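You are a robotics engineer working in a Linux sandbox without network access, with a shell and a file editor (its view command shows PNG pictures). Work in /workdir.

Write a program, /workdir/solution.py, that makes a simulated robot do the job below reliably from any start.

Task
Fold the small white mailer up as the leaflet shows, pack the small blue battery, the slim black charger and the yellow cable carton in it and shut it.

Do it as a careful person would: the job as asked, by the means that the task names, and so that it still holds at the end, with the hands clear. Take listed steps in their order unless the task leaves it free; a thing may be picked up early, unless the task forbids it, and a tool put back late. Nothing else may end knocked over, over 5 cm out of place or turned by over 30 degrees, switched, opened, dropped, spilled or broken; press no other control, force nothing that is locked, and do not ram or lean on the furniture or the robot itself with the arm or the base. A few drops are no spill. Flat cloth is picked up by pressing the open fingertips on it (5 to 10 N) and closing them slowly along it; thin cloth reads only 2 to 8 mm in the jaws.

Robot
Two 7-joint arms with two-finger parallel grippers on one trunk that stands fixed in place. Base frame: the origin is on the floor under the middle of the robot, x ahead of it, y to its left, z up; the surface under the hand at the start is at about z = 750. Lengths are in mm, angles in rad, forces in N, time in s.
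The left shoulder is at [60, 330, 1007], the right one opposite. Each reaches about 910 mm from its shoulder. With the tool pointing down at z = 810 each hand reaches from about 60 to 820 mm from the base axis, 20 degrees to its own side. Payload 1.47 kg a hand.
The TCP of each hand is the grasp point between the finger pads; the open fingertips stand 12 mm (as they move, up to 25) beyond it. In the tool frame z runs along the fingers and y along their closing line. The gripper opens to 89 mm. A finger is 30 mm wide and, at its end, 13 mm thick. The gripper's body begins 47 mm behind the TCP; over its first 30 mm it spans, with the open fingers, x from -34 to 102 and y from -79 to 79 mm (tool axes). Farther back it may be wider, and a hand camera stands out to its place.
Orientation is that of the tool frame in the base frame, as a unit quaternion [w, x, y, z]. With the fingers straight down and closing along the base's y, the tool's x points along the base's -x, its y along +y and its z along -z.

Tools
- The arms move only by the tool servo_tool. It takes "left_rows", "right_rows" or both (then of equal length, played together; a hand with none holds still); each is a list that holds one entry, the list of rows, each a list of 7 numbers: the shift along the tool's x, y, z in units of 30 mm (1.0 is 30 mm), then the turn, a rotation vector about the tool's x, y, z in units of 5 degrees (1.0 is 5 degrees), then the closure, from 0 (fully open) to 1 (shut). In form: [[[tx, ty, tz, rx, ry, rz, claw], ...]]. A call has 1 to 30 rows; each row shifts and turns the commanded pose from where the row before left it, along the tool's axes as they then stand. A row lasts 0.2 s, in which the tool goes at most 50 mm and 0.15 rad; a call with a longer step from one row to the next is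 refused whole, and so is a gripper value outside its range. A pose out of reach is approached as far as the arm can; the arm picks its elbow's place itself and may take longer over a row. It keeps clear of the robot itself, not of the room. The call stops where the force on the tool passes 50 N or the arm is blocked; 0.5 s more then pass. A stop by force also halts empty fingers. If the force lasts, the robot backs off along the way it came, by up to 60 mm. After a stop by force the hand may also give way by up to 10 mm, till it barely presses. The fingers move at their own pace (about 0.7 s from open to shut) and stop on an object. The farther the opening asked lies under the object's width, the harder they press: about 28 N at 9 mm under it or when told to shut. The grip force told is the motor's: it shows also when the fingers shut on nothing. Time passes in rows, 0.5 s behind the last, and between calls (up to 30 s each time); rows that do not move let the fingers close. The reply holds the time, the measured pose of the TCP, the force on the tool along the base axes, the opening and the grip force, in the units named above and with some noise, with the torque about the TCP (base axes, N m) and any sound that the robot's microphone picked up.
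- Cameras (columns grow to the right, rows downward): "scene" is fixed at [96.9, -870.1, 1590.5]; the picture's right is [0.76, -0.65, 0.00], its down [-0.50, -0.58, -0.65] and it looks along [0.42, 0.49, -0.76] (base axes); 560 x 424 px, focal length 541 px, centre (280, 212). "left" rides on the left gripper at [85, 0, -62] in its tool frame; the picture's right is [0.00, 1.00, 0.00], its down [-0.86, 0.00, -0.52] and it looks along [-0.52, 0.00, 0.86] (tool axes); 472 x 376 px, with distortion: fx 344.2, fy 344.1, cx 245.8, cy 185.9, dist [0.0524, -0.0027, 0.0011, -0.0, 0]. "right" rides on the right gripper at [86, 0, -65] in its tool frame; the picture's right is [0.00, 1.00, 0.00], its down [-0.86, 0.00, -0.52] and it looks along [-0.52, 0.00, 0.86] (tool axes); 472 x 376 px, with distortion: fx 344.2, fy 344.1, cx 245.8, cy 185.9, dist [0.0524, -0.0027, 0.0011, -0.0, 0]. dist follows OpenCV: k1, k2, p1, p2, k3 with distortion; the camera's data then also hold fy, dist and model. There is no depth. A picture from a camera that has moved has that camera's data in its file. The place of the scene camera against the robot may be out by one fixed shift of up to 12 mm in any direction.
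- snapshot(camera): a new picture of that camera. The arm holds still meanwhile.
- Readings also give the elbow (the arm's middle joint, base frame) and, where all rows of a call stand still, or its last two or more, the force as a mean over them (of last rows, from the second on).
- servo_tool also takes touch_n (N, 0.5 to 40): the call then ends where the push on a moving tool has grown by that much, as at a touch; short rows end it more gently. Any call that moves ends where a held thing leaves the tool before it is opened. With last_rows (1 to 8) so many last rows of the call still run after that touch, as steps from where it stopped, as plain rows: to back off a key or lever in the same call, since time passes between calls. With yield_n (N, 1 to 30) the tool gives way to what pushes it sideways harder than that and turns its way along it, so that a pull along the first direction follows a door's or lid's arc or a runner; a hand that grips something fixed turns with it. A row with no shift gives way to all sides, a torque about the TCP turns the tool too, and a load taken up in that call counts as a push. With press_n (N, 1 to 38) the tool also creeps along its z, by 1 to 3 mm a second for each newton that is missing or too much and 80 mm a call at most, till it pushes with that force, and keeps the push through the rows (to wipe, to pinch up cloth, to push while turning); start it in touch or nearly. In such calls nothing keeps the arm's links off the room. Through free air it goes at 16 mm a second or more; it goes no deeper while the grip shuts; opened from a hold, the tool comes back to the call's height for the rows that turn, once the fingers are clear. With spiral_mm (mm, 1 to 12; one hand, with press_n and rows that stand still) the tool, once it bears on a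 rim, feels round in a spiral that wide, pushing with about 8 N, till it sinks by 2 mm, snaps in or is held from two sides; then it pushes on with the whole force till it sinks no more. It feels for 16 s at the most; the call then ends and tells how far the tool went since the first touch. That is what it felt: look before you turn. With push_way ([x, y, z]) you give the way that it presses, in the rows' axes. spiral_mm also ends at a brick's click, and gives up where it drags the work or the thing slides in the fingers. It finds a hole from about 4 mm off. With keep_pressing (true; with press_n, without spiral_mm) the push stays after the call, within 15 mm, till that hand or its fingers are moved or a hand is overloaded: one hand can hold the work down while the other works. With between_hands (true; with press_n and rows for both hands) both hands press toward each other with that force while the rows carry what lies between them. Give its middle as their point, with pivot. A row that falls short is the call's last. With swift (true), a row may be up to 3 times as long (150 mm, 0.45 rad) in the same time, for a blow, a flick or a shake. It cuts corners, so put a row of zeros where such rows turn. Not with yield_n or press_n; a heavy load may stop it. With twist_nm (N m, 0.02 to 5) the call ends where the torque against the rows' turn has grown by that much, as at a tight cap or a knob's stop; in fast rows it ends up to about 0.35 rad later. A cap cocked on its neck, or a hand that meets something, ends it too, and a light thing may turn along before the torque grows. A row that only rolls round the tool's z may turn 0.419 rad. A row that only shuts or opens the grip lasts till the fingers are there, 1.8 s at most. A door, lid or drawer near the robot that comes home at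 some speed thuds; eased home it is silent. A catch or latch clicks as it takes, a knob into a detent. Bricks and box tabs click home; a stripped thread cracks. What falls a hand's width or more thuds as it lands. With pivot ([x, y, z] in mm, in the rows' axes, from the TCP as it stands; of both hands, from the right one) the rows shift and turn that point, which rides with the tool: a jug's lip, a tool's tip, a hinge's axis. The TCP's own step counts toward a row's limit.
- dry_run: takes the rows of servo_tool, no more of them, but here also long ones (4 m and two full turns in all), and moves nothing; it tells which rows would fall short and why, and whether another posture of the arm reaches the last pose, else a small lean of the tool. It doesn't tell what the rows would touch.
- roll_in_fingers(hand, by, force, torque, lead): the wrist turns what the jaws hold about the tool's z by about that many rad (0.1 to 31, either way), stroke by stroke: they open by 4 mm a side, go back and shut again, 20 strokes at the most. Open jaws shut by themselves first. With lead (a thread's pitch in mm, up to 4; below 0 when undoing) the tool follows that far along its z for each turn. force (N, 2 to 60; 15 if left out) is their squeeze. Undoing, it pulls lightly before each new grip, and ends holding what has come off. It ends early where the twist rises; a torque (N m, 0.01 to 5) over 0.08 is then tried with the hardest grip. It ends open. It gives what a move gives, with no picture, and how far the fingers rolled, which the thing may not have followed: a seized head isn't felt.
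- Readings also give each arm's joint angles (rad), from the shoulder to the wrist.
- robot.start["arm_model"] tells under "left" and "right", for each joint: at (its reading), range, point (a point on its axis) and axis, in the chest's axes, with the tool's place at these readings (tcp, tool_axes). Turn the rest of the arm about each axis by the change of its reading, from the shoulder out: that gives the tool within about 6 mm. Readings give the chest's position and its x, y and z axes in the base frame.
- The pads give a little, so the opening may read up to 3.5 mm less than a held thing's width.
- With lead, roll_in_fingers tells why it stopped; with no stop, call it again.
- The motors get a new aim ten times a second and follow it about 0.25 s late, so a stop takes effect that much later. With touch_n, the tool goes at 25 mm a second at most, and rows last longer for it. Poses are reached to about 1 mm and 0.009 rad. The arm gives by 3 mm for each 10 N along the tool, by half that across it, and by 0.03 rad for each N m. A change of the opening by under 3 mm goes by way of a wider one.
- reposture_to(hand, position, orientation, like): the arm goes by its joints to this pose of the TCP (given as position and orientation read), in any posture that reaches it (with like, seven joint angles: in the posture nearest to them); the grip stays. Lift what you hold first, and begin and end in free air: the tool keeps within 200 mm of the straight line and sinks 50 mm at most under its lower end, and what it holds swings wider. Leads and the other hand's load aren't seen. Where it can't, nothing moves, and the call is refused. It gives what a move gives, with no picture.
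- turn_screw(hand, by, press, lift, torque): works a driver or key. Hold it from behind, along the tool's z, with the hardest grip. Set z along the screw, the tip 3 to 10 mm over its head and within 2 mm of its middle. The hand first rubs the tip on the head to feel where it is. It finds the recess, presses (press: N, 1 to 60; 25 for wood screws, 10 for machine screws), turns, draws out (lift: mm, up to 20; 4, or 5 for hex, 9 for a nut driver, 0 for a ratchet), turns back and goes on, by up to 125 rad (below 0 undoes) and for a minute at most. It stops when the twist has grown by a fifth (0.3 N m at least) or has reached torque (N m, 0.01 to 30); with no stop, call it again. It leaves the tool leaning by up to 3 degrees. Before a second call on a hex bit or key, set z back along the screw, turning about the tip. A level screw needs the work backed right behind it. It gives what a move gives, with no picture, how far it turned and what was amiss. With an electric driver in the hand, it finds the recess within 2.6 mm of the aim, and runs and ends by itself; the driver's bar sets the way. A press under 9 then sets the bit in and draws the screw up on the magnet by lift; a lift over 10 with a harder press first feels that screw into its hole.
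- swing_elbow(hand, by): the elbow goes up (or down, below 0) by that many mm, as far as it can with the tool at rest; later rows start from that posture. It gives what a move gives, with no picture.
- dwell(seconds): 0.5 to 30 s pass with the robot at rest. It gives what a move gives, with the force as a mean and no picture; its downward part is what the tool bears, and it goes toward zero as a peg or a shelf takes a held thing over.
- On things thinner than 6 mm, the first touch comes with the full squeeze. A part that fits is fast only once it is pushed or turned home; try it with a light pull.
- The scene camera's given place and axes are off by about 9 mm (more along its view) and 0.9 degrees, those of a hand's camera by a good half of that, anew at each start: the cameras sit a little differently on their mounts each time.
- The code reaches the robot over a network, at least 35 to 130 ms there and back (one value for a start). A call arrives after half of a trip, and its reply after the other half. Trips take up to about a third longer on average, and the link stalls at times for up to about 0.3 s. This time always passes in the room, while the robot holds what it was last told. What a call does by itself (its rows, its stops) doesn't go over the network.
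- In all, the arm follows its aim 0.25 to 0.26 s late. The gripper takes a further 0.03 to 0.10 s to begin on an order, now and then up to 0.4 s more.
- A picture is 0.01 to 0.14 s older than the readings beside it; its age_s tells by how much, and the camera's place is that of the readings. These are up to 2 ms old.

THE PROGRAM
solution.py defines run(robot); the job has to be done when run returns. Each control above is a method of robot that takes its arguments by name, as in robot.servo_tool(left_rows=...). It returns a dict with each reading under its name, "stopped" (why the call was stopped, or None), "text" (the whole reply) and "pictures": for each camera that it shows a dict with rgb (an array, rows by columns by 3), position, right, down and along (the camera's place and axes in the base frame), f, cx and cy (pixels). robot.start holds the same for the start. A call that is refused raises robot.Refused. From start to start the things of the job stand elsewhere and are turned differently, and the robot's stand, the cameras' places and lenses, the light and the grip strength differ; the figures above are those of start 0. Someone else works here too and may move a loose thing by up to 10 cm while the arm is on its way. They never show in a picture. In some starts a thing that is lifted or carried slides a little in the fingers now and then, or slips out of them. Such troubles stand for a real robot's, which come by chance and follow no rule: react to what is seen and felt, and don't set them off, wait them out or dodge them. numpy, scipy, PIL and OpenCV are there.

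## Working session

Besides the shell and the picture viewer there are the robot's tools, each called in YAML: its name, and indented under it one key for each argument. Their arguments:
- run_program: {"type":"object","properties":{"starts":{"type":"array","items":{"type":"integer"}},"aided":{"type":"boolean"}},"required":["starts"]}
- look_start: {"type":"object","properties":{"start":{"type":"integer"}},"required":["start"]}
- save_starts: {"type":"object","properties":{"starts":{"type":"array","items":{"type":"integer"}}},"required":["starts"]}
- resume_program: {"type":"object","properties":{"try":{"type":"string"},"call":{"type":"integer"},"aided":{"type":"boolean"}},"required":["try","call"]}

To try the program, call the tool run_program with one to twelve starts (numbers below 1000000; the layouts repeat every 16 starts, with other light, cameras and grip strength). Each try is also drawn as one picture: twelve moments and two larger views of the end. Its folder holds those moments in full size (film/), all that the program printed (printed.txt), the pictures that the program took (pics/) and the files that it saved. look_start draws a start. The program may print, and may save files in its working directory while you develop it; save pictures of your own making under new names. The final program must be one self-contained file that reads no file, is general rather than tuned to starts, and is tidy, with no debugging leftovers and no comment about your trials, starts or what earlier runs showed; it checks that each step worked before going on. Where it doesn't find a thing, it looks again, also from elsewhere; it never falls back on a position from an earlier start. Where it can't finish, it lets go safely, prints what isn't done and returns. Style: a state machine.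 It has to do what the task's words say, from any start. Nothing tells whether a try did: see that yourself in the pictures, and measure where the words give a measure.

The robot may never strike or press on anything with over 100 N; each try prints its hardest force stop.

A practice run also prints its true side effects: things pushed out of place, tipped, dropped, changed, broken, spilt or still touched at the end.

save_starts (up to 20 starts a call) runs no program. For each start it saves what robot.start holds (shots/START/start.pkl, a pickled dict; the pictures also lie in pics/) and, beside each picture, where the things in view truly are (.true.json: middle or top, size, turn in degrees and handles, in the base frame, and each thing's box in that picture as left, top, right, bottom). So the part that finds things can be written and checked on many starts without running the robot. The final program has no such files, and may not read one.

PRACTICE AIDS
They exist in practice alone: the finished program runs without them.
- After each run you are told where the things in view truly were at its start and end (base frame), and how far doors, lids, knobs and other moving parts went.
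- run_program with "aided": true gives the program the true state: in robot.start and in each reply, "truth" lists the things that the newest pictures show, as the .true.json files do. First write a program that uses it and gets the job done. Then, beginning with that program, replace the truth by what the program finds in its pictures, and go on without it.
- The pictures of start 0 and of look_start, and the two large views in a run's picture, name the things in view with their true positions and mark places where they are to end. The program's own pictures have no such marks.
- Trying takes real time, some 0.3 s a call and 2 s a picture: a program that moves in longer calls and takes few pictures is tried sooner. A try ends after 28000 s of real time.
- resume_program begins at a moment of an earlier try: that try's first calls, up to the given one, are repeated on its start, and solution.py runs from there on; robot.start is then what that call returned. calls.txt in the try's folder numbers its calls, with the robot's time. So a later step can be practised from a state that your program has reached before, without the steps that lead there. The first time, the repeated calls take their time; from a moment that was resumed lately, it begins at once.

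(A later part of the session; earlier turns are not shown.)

```bash
cd /workdir && cat dev/c_job.py | sed -n 1,520p
```

```text
# ---------------------------------------------------------------- the job

# Fingers astride the front wall: on which half, where along it and how low, the camera's azimuth,
# and how far the hand leans outwards and forwards.
Stance = namedtuple('Stance', 'side u z camera out tilt')
# How the flat blank is tackled: the hand that lifts and on which half, the azimuth that the other
# hand leans to, the lifting hand's camera azimuth and lean forwards and outwards, and its camera's
# azimuth for the pinch.
Plan = namedtuple('Plan', 'worker side azimuth lift pinch')
LIFTS = (90, 18, 0), (90, 18, 15), (270, 18, 0), (270, 6, 0), (270, 6, 15)
Hold = namedtuple('Hold', 'hand stance anchor')

SQUARE = -90.                        # the mailer's yaw with the lid away from the robot
OVER_LID = 245.
ON_FLOOR, ON_BACK_WALL = (-8., 24.), (-45., 84.)   # where the holding hand presses
FROM_BESIDE = viewing((55, -45, 30), grip(175, 0, 62), 320)
SIDE_VIEW_ERROR = 1.8                # from there the mailer seems that much further off than it is


def jaws(stance, width, up=0., v=0., rows=1):
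    tilt = rot(X, stance.tilt)
    point = vec(0, -CREASE, up) + tilt @ vec(stance.u, v, stance.z)
    return mirrored(tip_at(point, tilt @ grip(stance.camera, 0, stance.out), width, rows), stance.side)


def holding(spot, azimuth, z):
    """Shut fingers that lean away from the other hand, with their lowest edge over a spot."""
    return corner((*spot, z), grip(azimuth, azimuth, 25), -Z)


def on_front_wall(lift, angle, radius):
    """Shut fingers against the outside of the front wall."""
    def wall(radius):
        return vec(np.interp(angle, (21, 90), (24, 50)), -CREASE, CARD / 2) + rot(X, -angle) @ vec(0, -radius, -CARD / 2)

    camera, forwards, outwards = lift
    R = rot(Y, outwards) @ grip(camera, 270, forwards)
    point = wall(radius) if angle > 72 else wall(WALL) + R[:, 2] * min(WALL - radius, wall(WALL)[2] - 12)
    return corner(point, R, Y)


def behind_panel(R, hinge, azimuth, back, radius, clear=0.):
    """Shut fingers against the outside of an upright panel that points from `hinge` towards `azimuth`."""
    normal = flat(azimuth + 90 * back)
    half = TIP[0] * abs(R[:, 0] @ normal) + TIP[1] * abs(R[:, 1] @ normal)
    return tip_at(vec(*hinge) + radius * flat(azimuth) + (CARD / 2 + half + clear) * normal, R)


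def from_the_side(azimuth, lean=69., roll=0.):
    """A nearly level hand with its camera up."""
    return grip(180 + azimuth + roll, azimuth, lean)


def behind_front_ear(angle, out=0., clear=0.):
    R = from_the_side(np.interp(angle, (60, 140), (20, -3)), 65, np.interp(angle, (60, 140), (0, -14)))
    hinge = 84.7 + out, -CREASE - np.interp(angle, (160, 174), (0, 2.5)), 26
    return behind_panel(R, hinge, angle, -1, np.interp(angle, (110, 160), (32, 24)), clear)


def behind_back_ear(angle, out=0., clear=0.):
    R, give = from_the_side(np.interp(angle, (30, 90), (-22, -10))), np.interp(angle, (110, 150, 174), (0, 7, 12))
    hinge = 84.7 + out, CREASE + give, np.interp(angle, (30, 90), (30, 26))
    return behind_panel(R, hinge, -angle, 1, np.interp(angle, (50, 90), (38, 33)), clear)


def behind_wing(angle, out=0., clear=0.):
    R, v = from_the_side(np.interp(angle, (30, 90), (-22, -10))), np.interp(angle, (0, 70, 110, 150, 174), (56, 50, 54, 62, 68))
    return behind_panel(R, (77.3 + out, v, 100), -angle, 1, 36, clear)


def over_side(u, z, lean, width=0., rows=1, camera=None):
    """Fingers across a side wall, with the edge of the inner pad at u and z."""
    R = grip(camera or np.interp(lean, (8, 24), (270, 252)), 0, lean)
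    return tip_at(vec(u, -12, z) + R[:, 1] * math.copysign(width / 2, R[0, 1]), R, width, rows)


def on_lid(lid, flap, along, outside=0.):
    """A point of the lid (along < 0) or of the flap, counted from their crease."""
    return vec(0, 55, 64) + rot(X, lid) @ (LID * Z) + rot(X, lid + flap * (along > 0)) @ vec(0, outside, along)


def descent(way):
    """Two poses on the way down to a thing: one higher than the lid, and one from which the camera sees the thing well."""
    near = drawn_back(way, 130)._replace(claw=min(way.claw, claw_for(70)))
    return moved(near, 0, 0, OVER_LID + 15 - near.p[2]), near


def gap(one, other):
    """The free space between two arms, each given by its elbow, its last two joints and its tool."""
    one, other = (np.linspace(arm[:2], arm[1:3], 6).reshape(-1, 3) for arm in (one, other))
    return np.linalg.norm(one[:, None] - other, axis=2).min() - 115


def tightness(*margins):
    return sum(max(0, 40 - margin) ** 2 for margin in margins)


def clearance(p, R, width, obstacles):
    """How far a hand keeps from some cuboids, each a frame and two corners."""
    balls = np.array([(0, side * y, z, radius) for side in (-1, 1) for y, z, radius in (
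        (width / 2 + 3, 10, 12), (width / 2 + 16, -28, 13), (62, -60, 17), (62, -85, 16))]
        + [(0, 0, -85, 42), (-38, 0, -105, 22), (0, 0, -150, 48), (0, 0, -215, 48), (85, 0, -68, 21), (65, 0, -112, 18)])
    centres = p + balls[:, :3] @ R.T
    return min((np.linalg.norm(frame.local(centres) - np.clip(frame.local(centres), low, high), axis=1) - balls[:, 3]).min()
               for frame, low, high in obstacles)


class Job:
    """The steps of the job.  Each raises Trouble if it did not work, and can then be begun again."""

    def __init__(self, robot):
        self.robot = robot
        self.hands = Hands(robot)
        self.eyes = Eyes(robot)
        self.angles = {}     # the creases as they are believed to stand
        self.edge = None     # the x of the table's front edge
        self.home = None     # the place near that edge where the mailer is worked on
        self.held = None     # the hand on the front wall
        self.loose = {}      # where the things lie that are not packed yet
        self.packed = {}     # where the others lie in the mailer
        self.fence = {}      # the y up to which the table beside a thing is sure to be free
        self.lost = False    # whether the mailer has to be searched for
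        self.surveyed = False   # whether that has just been done

    # ------------------------------------------------------------ small moves

    def own(self, hand, *ways, **options):
        """Plays ways that are written for the right hand."""
        return self.hands.move(hand, *(mirrored(way, SIDE[hand]) for way in ways), **options)

    def travel(self, ways):
        self.hands.travel({hand: [mirrored(way, SIDE[hand]) for way in path] for hand, path in ways.items()})

    def within(self, frame, way):
        """A way that is given in another frame."""
        own = self.hands.frame
        return way._replace(p=own.local(frame.world(way.p)), R=own.axes.T @ frame.axes @ way.R)

    def ease(self, hand, frame, way):
        return self.hands.arm[hand].ease(frame.world(way.p), frame.axes @ way.R)

    def land(self, hand, way, force, above=8., below=8.):
        """Comes down until the fingers touch, which they should do at `way`, and presses."""
        self.hands.move(hand, moved(way, 0, 0, above))
        if not self.hands.move(hand, moved(way, 0, 0, -below), step=2, touch_n=2.5):
            raise Trouble('there was nothing under the fingers')
        self.hands.press(hand, force)

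    def withdraw(self):
        """Lets go of the mailer and takes both hands up."""
        self.release()
        hands = self.hands
        for hand in HANDS:
            if hands.tip(hand)[2] < OVER_LID - 20:
                way = hands.unloaded(hand, rows=4)
                if hands.width(hand) > 1:
                    way = way._replace(claw=claw_for(min(hands.width(hand) + 16, FULL_OPENING)))
                hands.move(hand, way)
                back = drawn_back(slow(way, 1), 70)
                hands.travel({hand: [back, moved(back, 0, 0, max(0., OVER_LID - back.p[2]))]})

    # ------------------------------------------------------------ looking

    def look(self, hand):
        """Finds the mailer anew near where it was.  Returns the picture, and how far it has moved in mm."""
        view, before = self.eyes.view(hand), self.hands.frame
        place, angles, share = self.eyes.fit([view], before, self.angles)
        if share < 0.8:   # a wall that is hard to see may have been taken for another edge
            place, angles, share = max((place, angles, share), self.eyes.fit([view], before, self.angles, firm=True), key=lambda fit: fit[2])
        self.hands.seen(place, angles, share, before); self.hands.keep('look', [view], frame=tuple(before), angles=self.angles, held=bool(self.held)) #D
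        certain, self.surveyed = self.held or self.surveyed, False
        if share < (0.4 if certain else 0.7):
            self.lost = True
            raise Trouble('the mailer is not where it was')
        shift = before.local(place.origin)
        if self.held:   # the fingers tell the rest better than the camera does
            if abs(shift[1]) > 10 or abs(wrap(place.yaw - before.yaw)) > 8:
                raise Trouble('the mailer has slid in the fingers')
            along = (shift[0] + SIDE[hand] * SIDE_VIEW_ERROR) * X
            place = Frame(*before.world(along)[:2], before.yaw)
            self.held = self.held._replace(anchor=self.held.anchor - along)
        self.hands.frame = place
        if not self.angles.get('left outer'):   # after that the walls stand firm
            self.angles = angles
        return view, norm(shift) + 1.5 * abs(wrap(place.yaw - before.yaw))

    def views_from(self, poses):
        """Pictures from poses in the base frame."""
        self.hands.travel({hand: [self.within(BASE, way)] for hand, way in poses.items()})
        return [self.eyes.view(hand) for hand in poses]

    def survey(self):
        """Looks over the table from above, finds the mailer and the table's edge, and calibrates the cameras."""
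        first = self.edge is None
        views = [self.eyes.view(hand, self.robot.start) for hand in HANDS] if first else []
        for count, (x, y, z, camera, lean) in enumerate(
                ((360, 130, 400, 180, 20), (480, 220, 330, 120, 0), (520, 110, 380, 180, 18), (400, 250, 400, 150, 0))):
            views += self.views_from({hand: tip_at((x, -side * y, z), grip(180 + side * (180 - camera), 0, lean), FULL_OPENING)
                                      for hand, side in SIDE.items()})
            if not count:
                continue
            near = None if first or count == 3 else self.hands.frame
            place, angles, share = self.eyes.find_mailer(views[-4:], self.angles, near)
            if first:
                place, angles, share = self.eyes.fit(views, place, angles, calibrate=True)
                self.edge = self.eyes.table_edge(views, place.x - 80)
            self.hands.keep('survey', views, frame=tuple(place), angles=self.angles) #D
            self.hands.seen(place, angles, share, place); log('edge', self.edge, {h: np.round(m, 1).tolist() for h, m in self.eyes.mount.items()}) #D
            if share > 0.68 and self.edge:
                self.hands.frame, self.angles, self.lost, self.surveyed = place, angles, False, True
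                x = max(self.edge + 70, 350.)
                self.home = self.home or Frame(x, np.clip(place.y - 20, np.interp(x, (400, 460), (-45, 25)), 90), SQUARE)
                return
            views = views[-2:]
        self.edge = None if first else self.edge
        raise Trouble('the mailer is not to be seen')

    # ------------------------------------------------------------ holding the front wall

    def pinch(self, hand, stance):
        more = np.interp(self.angles['front'], (55, 72), (12, 0))   # for a wall that leans further out
        astride = [jaws(stance, 42 + 2 * more, z - stance.z, -8 - more) for z in (100, 76, 52 - more)]
        closing = ((42, -8), (30, -7), (20, -6), (12, -4), (6, -1.5), (0, 0), (0, 0), (0, 0), (0, 0))
        self.hands.move(hand, *astride[:2])
        if self.hands.move(hand, astride[2], step=5, touch_n=5):
            raise Trouble('the fingers met the top of the front wall')
        self.hands.move(hand, *(jaws(stance, width, 0, v) for width, v in closing))
        self.held = Hold(hand, stance, vec(self.hands.tip(hand)[0], -CREASE - stance.z * sind(stance.tilt), 0))
        self.angles['front'] = 90. - stance.tilt
        self.hands.say('pinched', [hand], fw=90 - stance.tilt) #D
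        self.check_hold()

    def check_hold(self):
        if not 1.2 < self.hands.width(self.held.hand) < 6:
            raise Trouble('the front wall is not in the fingers')

    def follow(self):
        """Moves the mailer's frame along with the fingers that hold it."""
        frame = self.hands.frame
        x, y, _ = frame.world(self.hands.tip(self.held.hand) - self.held.anchor)
        self.hands.frame = Frame(x, y, frame.yaw)

    def release(self):
        if not self.held:
            return
        self.follow()
        (hand, stance, _), self.held = self.held, None
        up = self.hands.tip(hand)[2] - stance.z + 1
        opening = ((8, -2), (16, -5), (28, -7), (42, -8), (42, -8))
        self.hands.move(hand, jaws(stance, 0, up, rows=2), *(jaws(stance, width, up, v) for width, v in opening),
                        jaws(stance, 42, 100 - stance.z, -8))
        self.angles['front'] = 86. if self.angles.get('left outer') else 76.
        self.hands.say('released', [hand]) #D

    def hold(self, hand, low=False, swing=False):
        """The hand clamps the front wall, brings the mailer before the other hand and holds it down.

        A `low` hold reaches to the floor and has its camera outwards, clear of a hand over the side wall.
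        With `swing` the other hand needs room to swing a panel round.  Returns that hand's picture.
        """
        hands, worker = self.hands, OTHER[hand]
        stance = Stance(SIDE[hand], 50, 8.5, 0, 7, 4) if low else Stance(SIDE[hand], 40, 30, 180, 0, 5)
        inward, outward = FROM_BESIDE, viewing((50, -20, 20), grip(350, 0, 7), 320)
        if not self.held or self.held[:2] != (hand, stance):
            self.release()
            self.travel({worker: self.by_way_of_side(worker, FROM_BESIDE),
                         hand: self.by_way_of_side(hand, outward if low else inward)})
            self.look(hand)
            self.pinch(hand, stance)
        place, frame = self.home, hands.frame
        if worker == RIGHT and swing:   # the further from the table's edge, the more may stand on the right
            place = place._replace(y=place.y + max(0., place.x - self.edge - 110))
        if norm(place.origin - frame.origin) > 15 or frame.x < 370 or abs(wrap(place.yaw - frame.yaw)) > 6:
            way = hands.unloaded(hand, 8 * Z, rows=2)
            hands.move(hand, way, self.within(place, way), self.within(place, moved(way, 0, 0, -8)), step=30, turn=0.06)
            hands.frame = place
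            self.check_hold()
        hands.press(hand, 14)
        self.follow()
        self.travel({worker: [inward]})
        hands.say('held') #D
        return self.look(worker)[0]

    def by_way_of_side(self, hand, way):
        """A path that does any large roll beside the mailer."""
        up = mirrored(self.hands.risen(hand, 150), SIDE[hand])
        camera, goal = lean_and_camera(up.R)[1], lean_and_camera(way.R)[1]
        if abs(wrap(goal - camera)) < 50:
            return [up, way]
        return [up, tip_at((160, -30, 175), grip(camera)), tip_at((170, -20, 175), grip(goal)), way]

    # ------------------------------------------------------------ front and back wall

    def carry_path(self):
        """The places on the way to the work place: the blank is turned near the table's edge, where there is room."""
        start, goal = self.hands.frame, self.home
        turn = wrap(goal.yaw - start.yaw)
        if abs(turn) < 45:
            return [Frame(*(vec(*start) + t * vec(goal.x - start.x, goal.y - start.y, turn))) for t in (0, 0.5, 1)]
        return [start] + [Frame(max(goal.x, 400.), goal.y + math.copysign(20, turn), start.yaw + t * turn)
                          for t in np.linspace(0, 1, 2 + int(abs(turn) / 18))] + [goal]

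    def plan(self):
        """Shares out the work on the flat blank so that the arms keep clear of their limits and of each other."""
        frame, options = self.hands.frame, []

        def trial(hand, side, *ways):
            tried = [self.ease(hand, frame, mirrored(way, side)) for way in ways]
            return min(ease for ease, _ in tried), [arm for _, arm in tried]

        for worker, side in itertools.product(HANDS, (-1, 1)):
            holds = {azimuth: trial(OTHER[worker], side, holding(ON_FLOOR, azimuth, 0), holding(ON_BACK_WALL, azimuth, 0))
                     for azimuth in (95, 110, 130, 150)}
            lifts = {lift: trial(worker, side, corner((22, -118, 0), grip(lift[0]), Y), on_front_wall(lift, 21, 48),
                                 on_front_wall(lift, 140, 55)) for lift in LIFTS}
            for pinch in (0, 180):
                way = jaws(Stance(1, 50, 7, pinch, 0, 0), 0)
                pinching = trial(worker, side, way, moved(way, 0, 43, 83))
                carrying = min(self.ease(worker, place, mirrored(self.aloft(way), side))[0] for place in self.carry_path())
                for (azimuth, hold), (lift, lifting) in itertools.product(holds.items(), lifts.items()):
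                    margins = (hold[0], lifting[0], pinching[0], carrying, gap(hold[1][1], pinching[1][1]),
                               min(gap(hold[1][0], arm) for arm in lifting[1]))
                    unusual = 2 * (side != SIDE[worker]) + LIFTS.index(lift) + abs(azimuth - 110) / 20
                    options.append((tightness(*margins) + 100 * unusual, Plan(worker, side, azimuth, lift, pinch)))
                    self.dbg = getattr(self, 'dbg', {}); self.dbg[options[-1]] = np.round(margins) #D
        log('plan', min(options)[1], self.dbg[min(options)]) #D
        return min(options)[1]

    @staticmethod
    def aloft(way):
        """The pinching hand's pose for carrying, tipped so that the blank does not droop."""
        return moved(turned(way, vec(0, -CREASE, 0), rot(X, 16)), 0, 0, 48)

    def over_blank(self, plan, spot, target, camera):
        """Takes one hand over the spot that it is to hold, and the other to where it sees the target best."""
        hands, holder, frame = self.hands, OTHER[plan.worker], self.hands.frame
        hold = mirrored(holding(spot, plan.azimuth, 25), plan.side)
        above = hands.in_reach(holder, drawn_back(hold, 110))
        arms = [self.ease(holder, frame, way)[1] for way in (hold, above)]

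        def cost(way):
            ease, arm = self.ease(plan.worker, frame, way)
            return tightness(ease, *(gap(arm, other) - 20 for other in arms)) + 5000 * (1 + (way.R @ GAZE)[2])

        views = [hands.in_reach(plan.worker, mirrored(viewing(target, grip(camera, *lean), 300), plan.side))
                 for lean in [(0, 0)] + [(azimuth, 20) for azimuth in range(camera + 90, camera + 271, 45)]]
        hands.travel({holder: [above], plan.worker: [min(views, key=cost)]})

    def approach_blank(self, plan, spot, target):
        """One hand presses the blank down at a spot, and the other looks whether it is still there."""
        hands, holder = self.hands, OTHER[plan.worker]
        self.over_blank(plan, spot, target, plan.lift[0])
        self.look(plan.worker)
        hands.move(holder, mirrored(holding(spot, plan.azimuth, 30), plan.side))
        self.land(holder, mirrored(holding(spot, plan.azimuth, CARD), plan.side), 30, above=14)
        hands.say('held') #D
        if self.look(plan.worker)[1] > 12:
            raise Trouble('the blank has been moved')

    def lever(self, plan):
        """Pushes on the front wall's edge and lifts it by friction.  Returns the angle that it reached."""
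        hands, worker, holder, push = self.hands, plan.worker, OTHER[plan.worker], 14.
        way = mirrored(corner((22, -CREASE - WALL - 4, 0), grip(plan.lift[0]), Y), plan.side)
        hands.move(worker, moved(way, 0, -4, 45), moved(way, 0, 0, 18), moved(way, 0, 0, 5), slow(moved(way, 0, 0, -0.6), 2))
        for _ in range(8):
            height = hands.tip(worker)[2]
            lift = 0.7 if hands.force(worker)[2] > 2.5 else 0.3 - height if height > 0.5 else 0.
            hands.go({worker: [hands.aim(worker, (0, 3.5, lift), rows=2)],
                      holder: [hands.bearing(holder, vec(0, 3 - 0.4 * hands.force(worker)[1], 32))]})
            hands.say('push') #D
            if hands.mock: return 50. #D
            if -hands.force(worker)[1] > 0.7 * push:
                break
        else:
            return 0.
        start, angle = hands.tip(worker), 0.
        for count in range(14):
            out, further = rot(X, -angle) @ -Y, rot(X, -angle - min(4 + 3.5 * count, 12, 52 - angle)) @ -Y
            shift = (WALL - push / 1.6) * (further - out) - out * np.clip((push - hands.force(worker) @ out) / 2, -3, 4)
            hands.move(worker, hands.aim(worker, shift, rows=3))
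            hands.say('up', [worker]) #D
            if hands.force(worker) @ out < push / 4:
                break
            _, forward, up = hands.tip(worker) - start
            angle = heading((WALL - forward, up))
            if angle > 48:
                break
        return angle

    def fold_front_wall(self):
        hands, plan = self.hands, self.plan()
        worker, holder = plan.worker, OTHER[plan.worker]
        self.approach_blank(plan, ON_FLOOR, (10, -70, 0))
        if self.angles.get('front', 0.) < 15:
            angle = self.lever(plan)
            self.angles['front'] = max(0., 0.585 * (angle - 14))
            hands.move(worker, hands.aim(worker, (0, -25, 12), rows=2))
            if angle < 38:
                raise Trouble('the front wall slipped off the fingers')
        path = [mirrored(on_front_wall(plan.lift, angle, np.interp(angle, (72, 130), (46, 55))), plan.side)
                for angle in np.linspace(21, 130, 14)]
        hands.move(worker, moved(path[0], 0, -12, 30), moved(path[0], 0, -12, 0))
        hands.say('behind', fw=21) #D
        hands.move(worker, *path)
        hands.say('over', fw=130) #D
        for down in (12, 6, 5, 5):
            hands.move(worker, hands.aim(worker, (0, 1, -down), rows=3))
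            hands.say('down', fw=146) #D
            if hands.force(worker)[2] > 19:
                break
        pressed = hands.force(worker)[2]
        hands.move(worker, slow(path[-1], 2), path[-4], path[-7], path[-9], moved(path[-9], 0, -10, 42))
        hands.move(holder, hands.unloaded(holder, 3 * Z, rows=4), drawn_back(hands.unloaded(holder, 20 * Z), 60))
        hands.say('rest', fw=80) #D
        if pressed < 5 and not hands.mock:
            raise Trouble('the front wall was not under the fingers')
        self.angles['front'] = 74.

    def take_blank(self, plan):
        stance = Stance(plan.side, 50, 7, plan.pinch, 0, 0)
        if not self.held:
            self.over_blank(plan, ON_BACK_WALL, (20, -10, 10), plan.pinch)
            self.look(plan.worker)
            self.pinch(plan.worker, stance)

    def break_back_crease(self):
        """Lifts the floor by the front wall while the back wall is held down, so that the lid will stand off the table."""
        hands, plan = self.hands, self.plan()
        worker, holder = plan.worker, OTHER[plan.worker]
        self.take_blank(plan)
        hands.move(holder, mirrored(holding(ON_BACK_WALL, plan.azimuth, 25), plan.side))
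        self.land(holder, mirrored(holding(ON_BACK_WALL, plan.azimuth, CARD), plan.side), 25)
        way = hands.aim(worker)
        arc = {angle: moved(way, 0, 2 * CREASE * (1 - cosd(angle)), 2 * CREASE * sind(angle)) for angle in range(55)}
        hands.move(worker, *(arc[angle] for angle in (5, 11, 17, 23, 29, 35, 42, 48, 54, 54)))
        hands.say('reverse') #D
        self.check_hold()
        hands.move(worker, *(arc[angle] for angle in (45, 36, 28, 20)))
        hands.go({holder: [hands.aim(holder, 20 * Z, rows=3), hands.in_reach(holder, drawn_back(hands.aim(holder, 60 * Z), 100))],
                  worker: [slow(arc[20], 3), slow(arc[0], 2)]})
        hands.say('let go', bw=19) #D
        self.angles['back'] = 19.

    def carry(self):
        """Carries the blank by its front wall to where both hands reach all of it."""
        hands = self.hands
        if not self.held:
            self.take_blank(self.plan())
        worker, path = self.held.hand, self.carry_path()
        aside = mirrored(tip_at((260, 30, 230), grip(10)), SIDE[OTHER[worker]])
        hands.travel({OTHER[worker]: [hands.risen(OTHER[worker], 200), self.within(self.home, aside)]})
        way = hands.aim(worker)
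        hands.move(worker, slow(self.aloft(way), 4))
        hands.say('lifted', [worker]) #D
        for place in path[1:]:
            hands.frame = place
            hands.move(worker, self.aloft(way), step=25, turn=0.08)
            self.check_hold()
        hands.move(worker, slow(way, 5))
        hands.say('carried', [worker]) #D
        self.release()
        self.angles['tipped'] = 15.

    def fold_back_wall(self):
        """The left hand lifts the lid by its end and folds the back wall over while the right holds the blank down."""
        hands = self.hands
        hold = holding((170, 0), 0, CARD)

        def at(angle, radius, back=0.):
            def wall(radius):
                return vec(-10, CREASE + back, CARD / 2) + rot(X, angle) @ vec(0, radius, -CARD / 2)
            R = rot(X, np.interp(angle, (22, 70), (12, 0))) @ grip(90, 0, 15)
            return corner(wall(radius) if angle > 90 else wall(217) - (217 - radius) * Z, R, -Y)

        self.travel({RIGHT: self.by_way_of_side(RIGHT, drawn_back(hold, 150)),
                     LEFT: self.by_way_of_side(LEFT, viewing((0, 40, 10), grip(10, 0, 0), 340))})
        self.look(LEFT)
        if norm(hands.frame.origin - self.home.origin) > 35 or abs(wrap(hands.frame.yaw - SQUARE)) > 12:
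            raise Trouble('the blank is not at the work place', back_to='carry the blank')
        hands.move(RIGHT, moved(hold, 0, 0, 25))
        self.land(RIGHT, hold, 28)
        self.angles['tipped'] = 0.
        if self.look(LEFT)[1] > 12:
            raise Trouble('the blank has been moved')
        if self.angles['back'] < 11:
            raise Trouble('the lid lies on the table', back_to='break the back crease')
        start = self.angles['back'] + 3
        first = at(start, 190, 22)
        self.travel({LEFT: [moved(first, 0, 0, 120)]})
        self.own(LEFT, first)
        hands.say('behind') #D
        up = [at(angle, 190) for angle in np.linspace(start, 118, 17)]
        down = [at(*point) for point in ((124, 175), (128, 150), (131, 125), (132, 100), (132, 78), (132, 55))]
        self.own(LEFT, *up)
        hands.say('118', bw=118) #D
        self.own(LEFT, *down)
        hands.say('132', bw=132) #D
        for angle in (143, 150, 156, 161, 165, 168, 171, 174, 177):
            self.own(LEFT, slow(at(angle, 56), 3))
            _, v, z = hands.tip(LEFT)
            hands.say('down', bw=150) #D
            if hands.force(LEFT)[2] > 27 or heading((CREASE - v + TIP[0], z - 5)) < 24:
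                break
        self.own(LEFT, slow(down[-1], 2), *down[-2::-1], up[-1])
        hands.say('118', bw=118) #D
        self.own(LEFT, *(at(angle, 190) for angle in (108, 98, 88, 78, 70)), at(70, 245), tip_at((100, 70, 250), grip(110)))
        hands.move(RIGHT, hands.unloaded(RIGHT, 3 * Z, rows=4), drawn_back(hands.unloaded(RIGHT, 20 * Z), 100))
        hands.say('rest', bw=80) #D
        self.angles.update({'back': 86., 'left back ear': -15., 'right back ear': -15.})
        self.home = self.home._replace(x=max(self.home.x, 380.))   # hands that work from the side need more room

    # ------------------------------------------------------------ ears, wings and sides

    def swing_in(self, hand, at, start=0):
        """Folds an upright panel right round against its wall, from where it springs back to square."""
        self.own(hand, at(start, clear=27), *(at(angle) for angle in (*range(start, 160, 12), 160, 165, 170, 174, 174, 174)))
        resistance = abs(self.hands.force(hand)[1])
        self.hands.say('round %.1f' % resistance) #D
```

```bash
cd /workdir && cat dev/c_job.py | sed -n 520,980p
```

```text
        self.hands.say('round %.1f' % resistance) #D
        self.own(hand, *(at(angle) for angle in (155, 135, 115, 95, 85)), at(85, out=48))
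        self.hands.say('rest') #D
        if resistance < 1.2 and not self.hands.mock:
            raise Trouble('the fingers felt no card')

    def fold_ears(self, hand):
        self.hold(OTHER[hand], low=hand == LEFT, swing=True)
        for name, at in (('front', behind_front_ear), ('back', behind_back_ear)):
            if self.angles.get(f'{hand} {name} ear', 0.) < 60:
                start = at(0, 34, 30)
                above = [tip_at((165, -30, 110), start.R)] if self.hands.tip(hand)[2] > 100 else []
                self.travel({hand: above + [start]})
                self.swing_in(hand, at)
                self.angles[f'{hand} {name} ear'] = 88.
                self.hands.say('ear', [], **{hand[0] + name[0] + 'e': 88}) #D
                self.follow()
        self.angles['back'] = 65.
        self.own(hand, behind_front_ear(48, 30, 20))
        self.swing_in(hand, behind_front_ear, 48)   # the hand may have brushed it out again

    def raise_side(self, hand):
        """Tips the mailer to get a finger under the side's end, and lifts the side upright."""
        hands, holder, R = self.hands, OTHER[hand], from_the_side(-10, 56)

        def at(u, z):
            return mirrored(corner((u, -18, z), R, Z), SIDE[hand])

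        def under(angle):
            return at(*(vec(88.2, CARD / 2, 0) + np.interp(angle, (30, 80), (112, 106)) * flat(angle) + CARD / 2 * flat(angle - 90))[:2])

        down = hands.unloaded(holder, rows=4)
        up = turned(down, vec(88 * SIDE[holder], 0, -2), rot(Y, 10 * SIDE[holder]))
        hands.go({hand: [at(190, 70), at(245, 55), at(245, 30)], holder: [down, moved(up, 0, 0, 1)]})
        hands.say('aloft') #D
        hands.move(hand, at(198, 30))
        hands.go({hand: [under(angle) for angle in (17, 20, 23, 26, 29)], holder: [slow(down, 5)]})
        hands.say('lifted', **{hand[0] + 'ow': 25}) #D
        hands.move(holder, hands.bearing(holder, 14 * Z))
        self.follow()
        hands.move(hand, *(under(angle) for angle in (36, 44, 52, 60, 69, 77, 86, 94)))
        hands.say('raised', **{hand[0] + 'ow': 88}) #D
        self.own(hand, over_side(97, 99, 30, camera=175), over_side(99, 99, 12, camera=200), over_side(97, 99, 12, camera=255))
        hands.say('turned') #D

    def raise_side_again(self, hand):
        """Pushes a side upright that was rolled over and has sprung out again."""
        self.travel({hand: self.by_way_of_side(hand, over_side(175, 140, 12, camera=255))})
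        self.own(hand, *(over_side(u, z, 12, camera=255) for u, z in ((175, 68), (145, 72), (120, 88), (97, 97))), step=15)
        self.hands.say('turned') #D

    def roll_over(self, hand):
        """The inner finger rolls the raised side over the ears while the outer one catches the outer wall."""
        self.own(hand, over_side(84, 99, 16), over_side(72, 96, 21), over_side(62, 89, 24),
                 *(over_side(57, 83, 24, width) for width in (0, 12, 25, 38, 48, 48)), over_side(51, 75, 23, 48, 2))
        self.hands.say('opened', **{hand[0] + 'wt': 60}) #D

    def lower_inner_wall(self, hand):
        self.own(hand, *(over_side(*point, 48, 2) for point in ((48, 66.5, 19), (45, 56, 13), (43, 45, 8))))
        self.hands.say('over', **{hand[0] + 'wt': 90, hand[0] + 'iw': 30}) #D
        self.own(hand, *(over_side(91 - width, z, lean, width, 2) for width, z, lean in ((45, 33, 4), (43, 21, 0), (41, 9, 0))))
        self.hands.say('low', **{hand[0] + 'iw': 60}) #D
        for outwards in (3, 5):
            if self.hands.force(hand)[2] < 14:
                break
            self.own(hand, *(over_side(91 + outwards - width, z, 0, width, 3) for width, z in ((49, 32), (46, 20), (44, 9))))
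            self.hands.say('low again') #D

    def squeeze_side(self, hand):
        """Fingers astride the side shut it and bear down on it, so that its tab enters the floor's slot."""
        def at(width, z, rows=2):
            return tip_at((min(91 - width / 2, SIDE_WALL), -12, z), grip(270), width, rows)

        hands = self.hands
        self.own(hand, at(34, 10, 1), at(27, 10, 1), at(20, 10), at(16, 9.5))
        for _ in range(3):
            self.own(hand, at(12.5, 9), at(9.4, 8.3), at(6.3, 7.6), at(3.2, 7), at(0, 6.3, 3))
            hands.say('squeezed', **{hand[0] + 'iw': 90}) #D
            squeezed = hands.width(hand)
            self.own(hand, at(3.2, 6), at(6.4, 5.5, 3), at(9.6, 5.3))
            hands.say('sq eased') #D
            if 'click' in hands.heard or hands.mock:
                break
            self.own(hand, at(12.8, 5.5), slow(at(12.8, 9), 3))
        u, v, z = hands.tip(hand)
        self.own(hand, *(tip_at((abs(u) - max(0, width - 26) / 2, v, z + up), grip(270), width)
                         for width, up in ((14, 0.5), (26, 1), (30, 2), (30, 3), (30, 32), (30, 75))))
        if not 6.5 < squeezed < 13 and not hands.mock:
            raise Trouble('the side wall was not in the fingers')

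    def seat_tab(self, hand):
        """Presses on top of the side wall until its tab is right home."""
        hands, way = self.hands, tip_at((SIDE_WALL, -8, RIM), grip(270))
        self.own(hand, slow(moved(way, 0, 0, 24), 2), slow(moved(way, 0, 0, 4), 2))
        for _ in range(6):
            hands.move(hand, hands.aim(hand, -4 * Z, rows=2))
            hands.say('press') #D
            if hands.mock: break #D
            if hands.force(hand)[2] > 13:
                break
        height = hands.tip(hand)[2]
        hands.move(hand, hands.aim(hand, 70 * Z, rows=3))
        if abs(height - RIM) > 4:
            raise Trouble('the side wall does not stand')

    def stand_back_wall(self, hand):
        """The side only rolls over a back wall that stands upright; a push on the wing stands it up."""
        R = from_the_side(-22)
        self.travel({hand: [tip_at((165, 30, 115), R)]})
        self.own(hand, *(tip_at((u, v, 105), R, rows=rows) for u, v, rows in (
            (160, 125, 1), (112, 125, 1), (112, 95, 1), (112, 75, 1), (112, 55, 2), (112, 68, 2), (112, 90, 1), (170, 90, 1))))
        self.hands.say('stood', bw=86) #D
        self.angles['back'] = 86.

    def fold_side(self, hand):
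        hands = self.hands
        view = self.hold(OTHER[hand], low=True)
        creases = [f'{hand} {name}' for name in ('outer', 'top', 'inner')]
        shut = {**self.angles, **dict.fromkeys(creases, 90.), 'front': 86., 'back': 86., 'lid': 1., 'tipped': 0.}
        if self.angles.get(creases[0]) and self.eyes.stands_out(view, hands.frame, shut, dict.fromkeys(creases, 0.)) < 0.4:
            self.raise_side_again(hand)
        else:
            hands.heard = ''
            self.angles.update(dict.fromkeys(creases, 0.))
            if self.angles['back'] < 83 or hand == LEFT:
                self.stand_back_wall(hand)
            self.raise_side(hand)
        self.angles = shut
        self.roll_over(hand)
        self.lower_inner_wall(hand)
        self.squeeze_side(hand)
        self.seat_tab(hand)
        if 'click' not in hands.heard and not hands.mock:
            raise Trouble('the tab did not click')

    def fold_wing(self, hand):
        R = from_the_side(-10)
        self.hold(OTHER[hand], swing=True)
        self.travel({hand: [tip_at((170, -10, 125), R), behind_wing(0, 50, 28)]})
        self.swing_in(hand, behind_wing)
        angles = {**self.angles, f'{hand} wing': 90.}
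        self.hands.say('wing', **{hand[0] + 'lw': 90}) #D
        self.travel({hand: [tip_at((150, 0, 170), R), FROM_BESIDE]})
        if self.eyes.stands_out(self.eyes.view(hand), self.hands.frame, angles, {f'{hand} wing': 20.}) > 0.5:
            raise Trouble('the wing still stands out')
        self.angles = angles

    # ------------------------------------------------------------ packing

    def obstacles(self, thing):
        """The mailer, the other things, and whatever may stand beyond the things on the right and at the back."""
        frame, far = self.hands.frame, 2000.
        return [(frame, (-90, -60, 0), (90, 60, RIM)), (frame, (-132, 45, 0), (132, 90, 160)), (frame, (-78, 45, 0), (78, 95, 222)),
                (BASE, (self.edge + 455, -far, 0), (far, far, 130)), (BASE, (self.edge + 200, -far, 0), (far, self.fence[thing], 270))] \
            + [(place, (-other.width / 2, -other.length / 2, 0), (other.width / 2, other.length / 2, other.height))
               for other, place in self.loose.items() if other is not thing]

    def room(self, hand, thing, place, way):
        """The least margin of a hand that comes down to a thing."""
        obstacles, path = self.obstacles(thing), [*descent(way), way]
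        margins = [clearance(place.world(way.p), place.axes @ way.R, FULL_OPENING * (1 - way.claw), obstacles) for way in path]
        if min(margins) > -10:
            margins += [self.ease(hand, place, way)[0] for way in path[::2]]
        return min(margins)

    def best_grasp(self, hand, thing, place):
        """The margin and the pose of the better grasp across a thing's width."""
        ways = [tip_at((0, 0, thing.height - 10), grip(camera, camera, 10), thing.width + 24) for camera in (90, 270)]
        return max(((self.room(hand, thing, place, way), way) for way in ways), key=lambda option: option[0])

    def park(self, *hands):
        """Takes hands to their own sides, higher than the lid."""
        self.travel({hand: [mirrored(self.hands.risen(hand, 150), SIDE[hand]), tip_at((220, 10, OVER_LID), grip(250))] for hand in hands})

    def seek_things(self):
        """Finds the things that are not packed yet."""
        wanted = [thing for thing in (BATTERY, CHARGER, CARTON) if thing not in self.packed]
        self.park(*HANDS)
        frame, scores = self.hands.frame, {}
        for x, y, lean in ((150, 170, 0), (70, 260, 10), (190, 110, 15), (-20, 200, 20)):
            views = self.views_from({hand: tip_at((frame.x + x, frame.y - side * y, 300), grip(180 - 15 * side, 0, lean), FULL_OPENING)
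                                     for hand, side in SIDE.items()})
            self.hands.keep('seek', views, frame=tuple(self.hands.frame), edge=self.edge) #D
            for thing in wanted:
                score, place = max(self.eyes.find_thing([view], thing, (self.edge + 200, view.eye[1]), 280) for view in views)
                self.hands.saw(thing, score, place) #D
                if score > scores.get(thing, 0.58):
                    scores[thing], self.loose[thing] = score, place
            if all(scores.get(thing, 0.) > 0.68 for thing in wanted):
                break
        for thing, place in self.loose.items():
            self.fence[thing] = min(self.fence.get(thing, math.inf), place.y - 40, frame.y - 250)

    def approach(self, hand, thing, way):
        """Goes near a way that is given in a thing's frame, and finds the thing anew.  Returns the way in the mailer's frame."""
        before = self.loose[thing]
        self.hands.travel({hand: descent(self.within(before, way))})
        views = [self.eyes.view(hand)]
        score, place = self.eyes.find_thing(views, thing, before, 45)
        self.hands.saw(thing, score, place); self.hands.keep('closer', views, frame=tuple(before), thing=thing.name) #D
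        place = place._replace(yaw=before.yaw + wrap(2 * (place.yaw - before.yaw)) / 2)
        if score < 0.45 or norm(place.origin - before.origin) > 20 or abs(place.yaw - before.yaw) > 20:
            raise Trouble(f'the {thing.name} is not where it was')
        self.loose[thing] = place
        return self.within(place, way)

    def drag_clear(self, hand, thing):
        """Presses on top of a thing that is too far off or hemmed in, and drags it to where it can be grasped."""
        hands, start, goals = self.hands, self.loose[thing], []
        obstacles = self.obstacles(thing)
        for distance, azimuth in itertools.product((45, 85, 125, 165), range(60, 301, 20)):
            path = start.origin + np.linspace(0.25, 1, 4)[:, None] * distance * flat(azimuth)
            gap = min(np.linalg.norm(frame.local(path) - np.clip(frame.local(path), low, high), axis=1).min()
                      for frame, low, high in obstacles)
            goal = Frame(*path[-1, :2], start.yaw)
            margin = min(gap - thing.length / 2, 15)
            if margin > -10:
                goals.append((min(margin, self.best_grasp(hand, thing, goal)[0]) - distance / 20, goal))
        if not goals:
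            raise Trouble(f'the {thing.name} is hemmed in')
        goal = max(goals)[1]
        ways = [corner((0, 0, thing.height), grip(azimuth + flip, azimuth, lean), -Z)
                for azimuth in range(0, 360, 30) for lean, flip in ((15, 0), (25, 0), (35, 180))]
        way = max(ways, key=lambda way: min(self.room(hand, thing, place, way) for place in (start, goal)))
        log('drag', thing.name, np.round(start), np.round(goal), max(goals)[0], [round(self.room(hand, thing, place, way)) for place in (start, goal)]) #D
        way = self.approach(hand, thing, way)
        hands.move(hand, slow(drawn_back(way, 40), 4))
        self.land(hand, way, 8, above=12)
        shift = (goal.origin - self.loose[thing].origin) @ hands.frame.axes
        hands.move(hand, hands.aim(hand, shift), step=8)
        hands.say('dragged', [hand]) #D
        hands.move(hand, hands.aim(hand, 15 * Z, rows=2), *(way._replace(claw=1.) for way in descent(hands.aim(hand))[::-1]))
        self.loose[thing] = goal._replace(yaw=self.loose[thing].yaw)

    def grasps(self, hand, thing):
        return abs(self.hands.width(hand) - thing.width + 1) < 4 or self.hands.mock

    def check_grasp(self, hand, thing):
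        if not self.grasps(hand, thing):
            raise Trouble(f'the {thing.name} is not in the fingers')

    def pick(self, hand, thing):
        """Takes a thing up.  Returns the grasp in the frame of the place where it lay."""
        hands = self.hands
        if self.best_grasp(hand, thing, self.loose[thing])[0] < 5:
            self.drag_clear(hand, thing)
        margin, grasp = self.best_grasp(hand, thing, self.loose[thing])
        log('grasp', thing.name, round(margin), round(heading((self.loose[thing].axes @ grasp.R)[:, 0]))) #D
        if margin < -5:
            raise Trouble(f'there is no room to grasp the {thing.name}')
        way = self.approach(hand, thing, grasp)
        hands.move(hand, drawn_back(way, 22))
        if hands.move(hand, way, step=5, touch_n=4):
            raise Trouble(f'the fingers met the top of the {thing.name}')
        grasp = tip_at(grasp.p + grasp.R[:, 2] * tip_length(grasp.claw), grasp.R, thing.width)._replace(claw=1.)
        shut = self.within(self.loose[thing], grasp)
        hands.move(hand, slow(shut, 3), slow(shut, 2))
        hands.say('gripped', [hand]) #D
        self.check_grasp(hand, thing)
        hands.move(hand, slow(moved(shut, 0, 0, 30), 2), *(way._replace(claw=1.) for way in descent(shut)[::-1]))
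        self.check_grasp(hand, thing)
        return grasp

    def put_back(self, hand, thing, grasp):
        hands, shut = self.hands, self.within(self.loose[thing], grasp)
        hands.travel({hand: [hands.risen(hand, OVER_LID), *(way._replace(claw=1.) for way in descent(shut)), drawn_back(shut, 25)]})
        hands.move(hand, shut, step=5, touch_n=3)

    def look_inside(self, hand):
        """Looks straight down into the mailer."""
        way = viewing((0, 35, 10), grip(270, 90, 20), 360)
        self.hands.travel({hand: [way._replace(claw=self.hands.claw[hand])]})
        return self.look(hand)

    def put(self, hand, thing, u, push):
        """Sets the held thing down in the mailer at `u`, and pushes it on to one side."""
        hands, R = self.hands, grip(270, 270, 10)

        def at(u, z, width, rows=1):
            return tip_at((u, 3, z), R, width, rows)

        def held(z):
            return at(u, z, thing.width)._replace(claw=1.)

        before = hands.frame
        if self.look_inside(hand)[1] < 8:   # the held thing hides much, so only a clear change counts
            hands.frame = before
        self.check_grasp(hand, thing)
        low = thing.height - 10 + CARD if push else CHARGER.height + CARD + 4.5   # between the others the fingers stay above them
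        hands.move(hand, moved(held(OVER_LID), 0, -25, 0), held(130), held(90))
        hands.move(hand, held(low), step=5, touch_n=4)
        hands.say('down', [hand]) #D
        height = max(low, hands.tip(hand)[2])
        if height > 48:
            raise Trouble(f'something is in the way of the {thing.name}')
        ways = [at(u, height, thing.width + 8, 4), at(u, max(height, 30), thing.width + 8, 2)]
        if push and height < low + 10:
            inner, last = u - push * (thing.width / 2 + 15), push * (60.5 - thing.width)
            ways += [at(inner, 30, 0, 3), at(inner, 12, 0, 2), at(last, 12, 0, 6), at(last - 6 * push, 14, 0)]
        hands.move(hand, *ways, drawn_back(slow(ways[-1], 2), 90), moved(drawn_back(ways[-1], 90), 0, -10, OVER_LID - 100))

    def pack(self, thing, u, push):
        self.release()
        if thing not in self.loose:
            self.seek_things()
        hand = LEFT if self.loose.get(thing, self.home).y > self.hands.frame.y else RIGHT
        self.park(OTHER[hand])
        if thing in self.loose:   # else it may have slipped from the fingers into the mailer
            grasp = self.pick(hand, thing)
            if not push:
                u = np.clip(sum(place.x - math.copysign(other.width / 2, place.x) for other, place in self.packed.items()) / 2, -10, 10)
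            try:
                self.put(hand, thing, u, push)
            except (Trouble, self.robot.Refused):
                if self.grasps(hand, thing):
                    self.put_back(hand, thing, grasp)
                raise
            del self.loose[thing]
        score, place = self.eyes.find_thing(self.look_inside(hand)[:1], thing, self.hands.frame, 70, packed=True)
        self.hands.saw(thing, score, place) #D
        frame = self.hands.frame
        u, v, _ = frame.local(place.origin)
        if score < 0.5 or abs(v) > CREASE - thing.width / 2 + 5:
            raise Trouble(f'the {thing.name} is not to be seen in the mailer')
        self.packed[thing] = Frame(u, v, wrap(2 * (place.yaw - frame.yaw)) / 2)
        log('packed', np.round(self.packed[thing])) #D

    # ------------------------------------------------------------ the lid

    def lean_on_wall(self):
        """The right hand holds the mailer down by the top of its side wall, clear of the lid."""
        if self.hands.mock and self.angles.get('flap'): return #D
        if self.hands.force(RIGHT)[2] > 10:
            return
        if self.angles.get('lid', 0.) < 20:
            self.hold(LEFT)
        way = corner((85.5, 0, RIM), grip(175, -5, 82), -Z)
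        self.travel({RIGHT: [moved(way, 50, 0, 70)]})
        self.own(RIGHT, moved(way, 30, 0, 22), moved(way, 0, 0, 10), slow(way, 2))
        self.hands.press(RIGHT, 22)
        self.hands.say('leaning') #D
        if abs(self.hands.tip(RIGHT)[2] - RIM - TIP[0]) > 5 and not self.hands.mock:
            raise Trouble('the side wall is not under the fingers')
        self.release()
        self.travel({LEFT: [tip_at((150, -30, 170), grip(180, 0, 30))]})

    def fold_flap(self):
        """The left hand pinches the flap from its side and rolls it over.  It first draws a leaning lid back."""
        def at(lid, flap, width=0., u=46):
            return tip_at(on_lid(lid, flap, 33) + vec(u, 1, 0), rot(X, lid + flap) @ grip(0, 0, 90), width)

        self.lean_on_wall()
        start = (self.angles['lid'], self.angles['flap']) if self.angles.get('flap') else (0, 0)
        self.travel({LEFT: [tip_at((190, 20, 200), grip(90, 0, 45)), at(0, 0, 50, 150), at(*start, 50, 150), at(*start, 50, 100)]})
        self.own(LEFT, at(*start, 50), *(at(*start, width) for width in (30, 15, 0, 0, 0)))
        self.hands.say('pinched') #D
        if not 1.2 < self.hands.width(LEFT) < 6 and not self.hands.mock:
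            raise Trouble('the flap is not in the fingers')
        if start[0] > 20:
            self.own(LEFT, *(at(lid, start[1]) for lid in np.linspace(start[0], -25, 10)), at(-10, start[1]))
            self.hands.say('drawn back') #D
        self.own(LEFT, *(at(0, flap) for flap in np.arange(92, start[1], -7.7)[::-1]))
        self.hands.say('flap', tf=90) #D
        self.own(LEFT, *(at(0, flap) for flap in np.linspace(85, 48, 6)), at(0, 48, 12), at(0, 48, 24), at(0, 48, 24), at(0, 48, 24, 110))
        self.hands.say('let go', tf=45) #D
        self.angles.update(lid=0., flap=45.)

    def shut_lid(self):
        """Open fingers astride the crease fold the flap under and steer it in behind the front wall; then they press."""
        hands = self.hands

        def astride(lid, flap, along=35, steepest=-30.):
            front, rear = on_lid(lid, flap, along, CARD / 2), on_lid(lid, flap, -34, 3.5)
            tilt, width = rot(X, max(steepest, heading((rear - front)[1:]))), min(56., norm(rear - front))
            return tip_at(front + tilt @ Y * width / 2 - 6 * X, tilt @ grip(180), width, 2)

        def on_top(lid, tilt, width=0., back=34., rows=2):
            """The rear finger is on the lid."""
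            return tip_at(on_lid(lid, 0, -back, CARD / 2) - rot(X, tilt) @ Y * width / 2 - 6 * X, rot(X, tilt) @ grip(180), width, rows)

        if self.angles['lid'] > 20:
            self.fold_flap()
        self.lean_on_wall()
        above = moved(astride(-7, 46, steepest=-20.), 0, 0, 35)
        self.travel({LEFT: [moved(above, 130, 0, 0)]})
        self.own(LEFT, above, moved(astride(-7, 46), 0, 0, 10))
        hands.say('above') #D
        self.own(LEFT, *(astride(*angles) for angles in ((0, 53), (7, 63), (12, 76), (16, 90), (20, 104), (30, 109))))
        hands.say('under', l=25, tf=110) #D
        if hands.force(LEFT)[2] > 10 or hands.width(LEFT) > 54:
            raise Trouble('the fingers slid off the flap')
        self.angles.update(lid=45., flap=52.)   # as they spring back unless the flap gets in
        self.own(LEFT, *(astride(*angles) for angles in (
            (42, 110), (52, 110), (57, 110), (61, 110), (66, 107), (70, 103, 27), (74, 97, 20), (77, 91, 15))))
        hands.say('steered', l=72, tf=105) #D
        self.own(LEFT, on_top(77, 5, 48), on_top(77, -10, 50), on_top(77, -20, 50), *(on_top(77, -20, width, rows=1) for width in (35, 18, 0, 0)))
        hands.say('on top', l=76, tf=100) #D
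        for lid in (84, 88, 92, 95, 98, 101):
            self.own(LEFT, on_top(lid, min(0, lid - 92), back=26))
            hands.say(f'lid {lid}', l=min(lid, 90), tf=90) #D
            if hands.force(LEFT)[2] > (12 if hands.tip(LEFT)[2] < RIM + 2 else 6):
                break
        height = hands.tip(LEFT)[2]
        hands.move(LEFT, hands.aim(LEFT, 12 * Z, rows=4), hands.aim(LEFT, 90 * Z, rows=3))
        hands.move(RIGHT, hands.aim(RIGHT, 25 * Z, rows=3), hands.aim(RIGHT, (60, 0, 70), rows=2))
        hands.say('free') #D
        if height > RIM + 1 and not hands.mock:
            raise Trouble('the lid does not go down')
        self.travel({LEFT: [viewing((0, 0, RIM), grip(175, 0, 75), 300)], RIGHT: [tip_at((220, 0, 180), grip(175, 0, 30))]})
        shut = {**self.angles, 'back': 90., 'lid': 90., 'flap': 90.}
        hands.say('end') #D
        if self.eyes.stands_out(self.eyes.view(LEFT), hands.frame, shut, {'lid': 68.}) > 0.5:
            raise Trouble('the lid has sprung open')


STEPS = (
    ('find the mailer', Job.survey),
    ('fold the front wall', Job.fold_front_wall),
    ('break the back crease', Job.break_back_crease),
    ('carry the blank', Job.carry),
    ('fold the back wall', Job.fold_back_wall),
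    ('fold the right ears', Job.fold_ears, RIGHT),
    ('fold the left ears', Job.fold_ears, LEFT),
    ('fold the left side', Job.fold_side, LEFT),
    ('fold the right side', Job.fold_side, RIGHT),
    ('pack the charger', Job.pack, CHARGER, -17., -1),
    ('pack the cable carton', Job.pack, CARTON, 15., 1),
    ('pack the battery', Job.pack, BATTERY, 0., 0),
    ('fold the left wing', Job.fold_wing, LEFT),
    ('fold the right wing', Job.fold_wing, RIGHT),
    ('fold the flap', Job.fold_flap),
    ('shut the lid', Job.shut_lid))
TRIES = 5


def run(robot):
    job, names = Job(robot), [step[0] for step in STEPS]
    state, failures = 0, dict.fromkeys(names, 0)
    while state < len(STEPS):
        name, step, *arguments = STEPS[state]
        log('==', name, 'cpu %.0f' % time.process_time()) #D
        if name == STOP: return #D
        try:
            if job.lost:
                job.survey()
            step(job, *arguments)
            state += 1
        except (Trouble, robot.Refused) as trouble:
            print(f'Trouble in "{name}": {trouble}')
            log('TROUBLE', trouble); job.hands.say('trouble') #D
            failures[name] += 1
            job.loose = {}
            try:
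                job.withdraw()
            except (Trouble, robot.Refused):
                failures[name] = TRIES
            if failures[name] >= TRIES:
                print('Not done: ' + ', '.join(names[state:]))
                return
            state = names.index(getattr(trouble, 'back_to', None) or name)
    print('The mailer is folded, packed and shut.')
```

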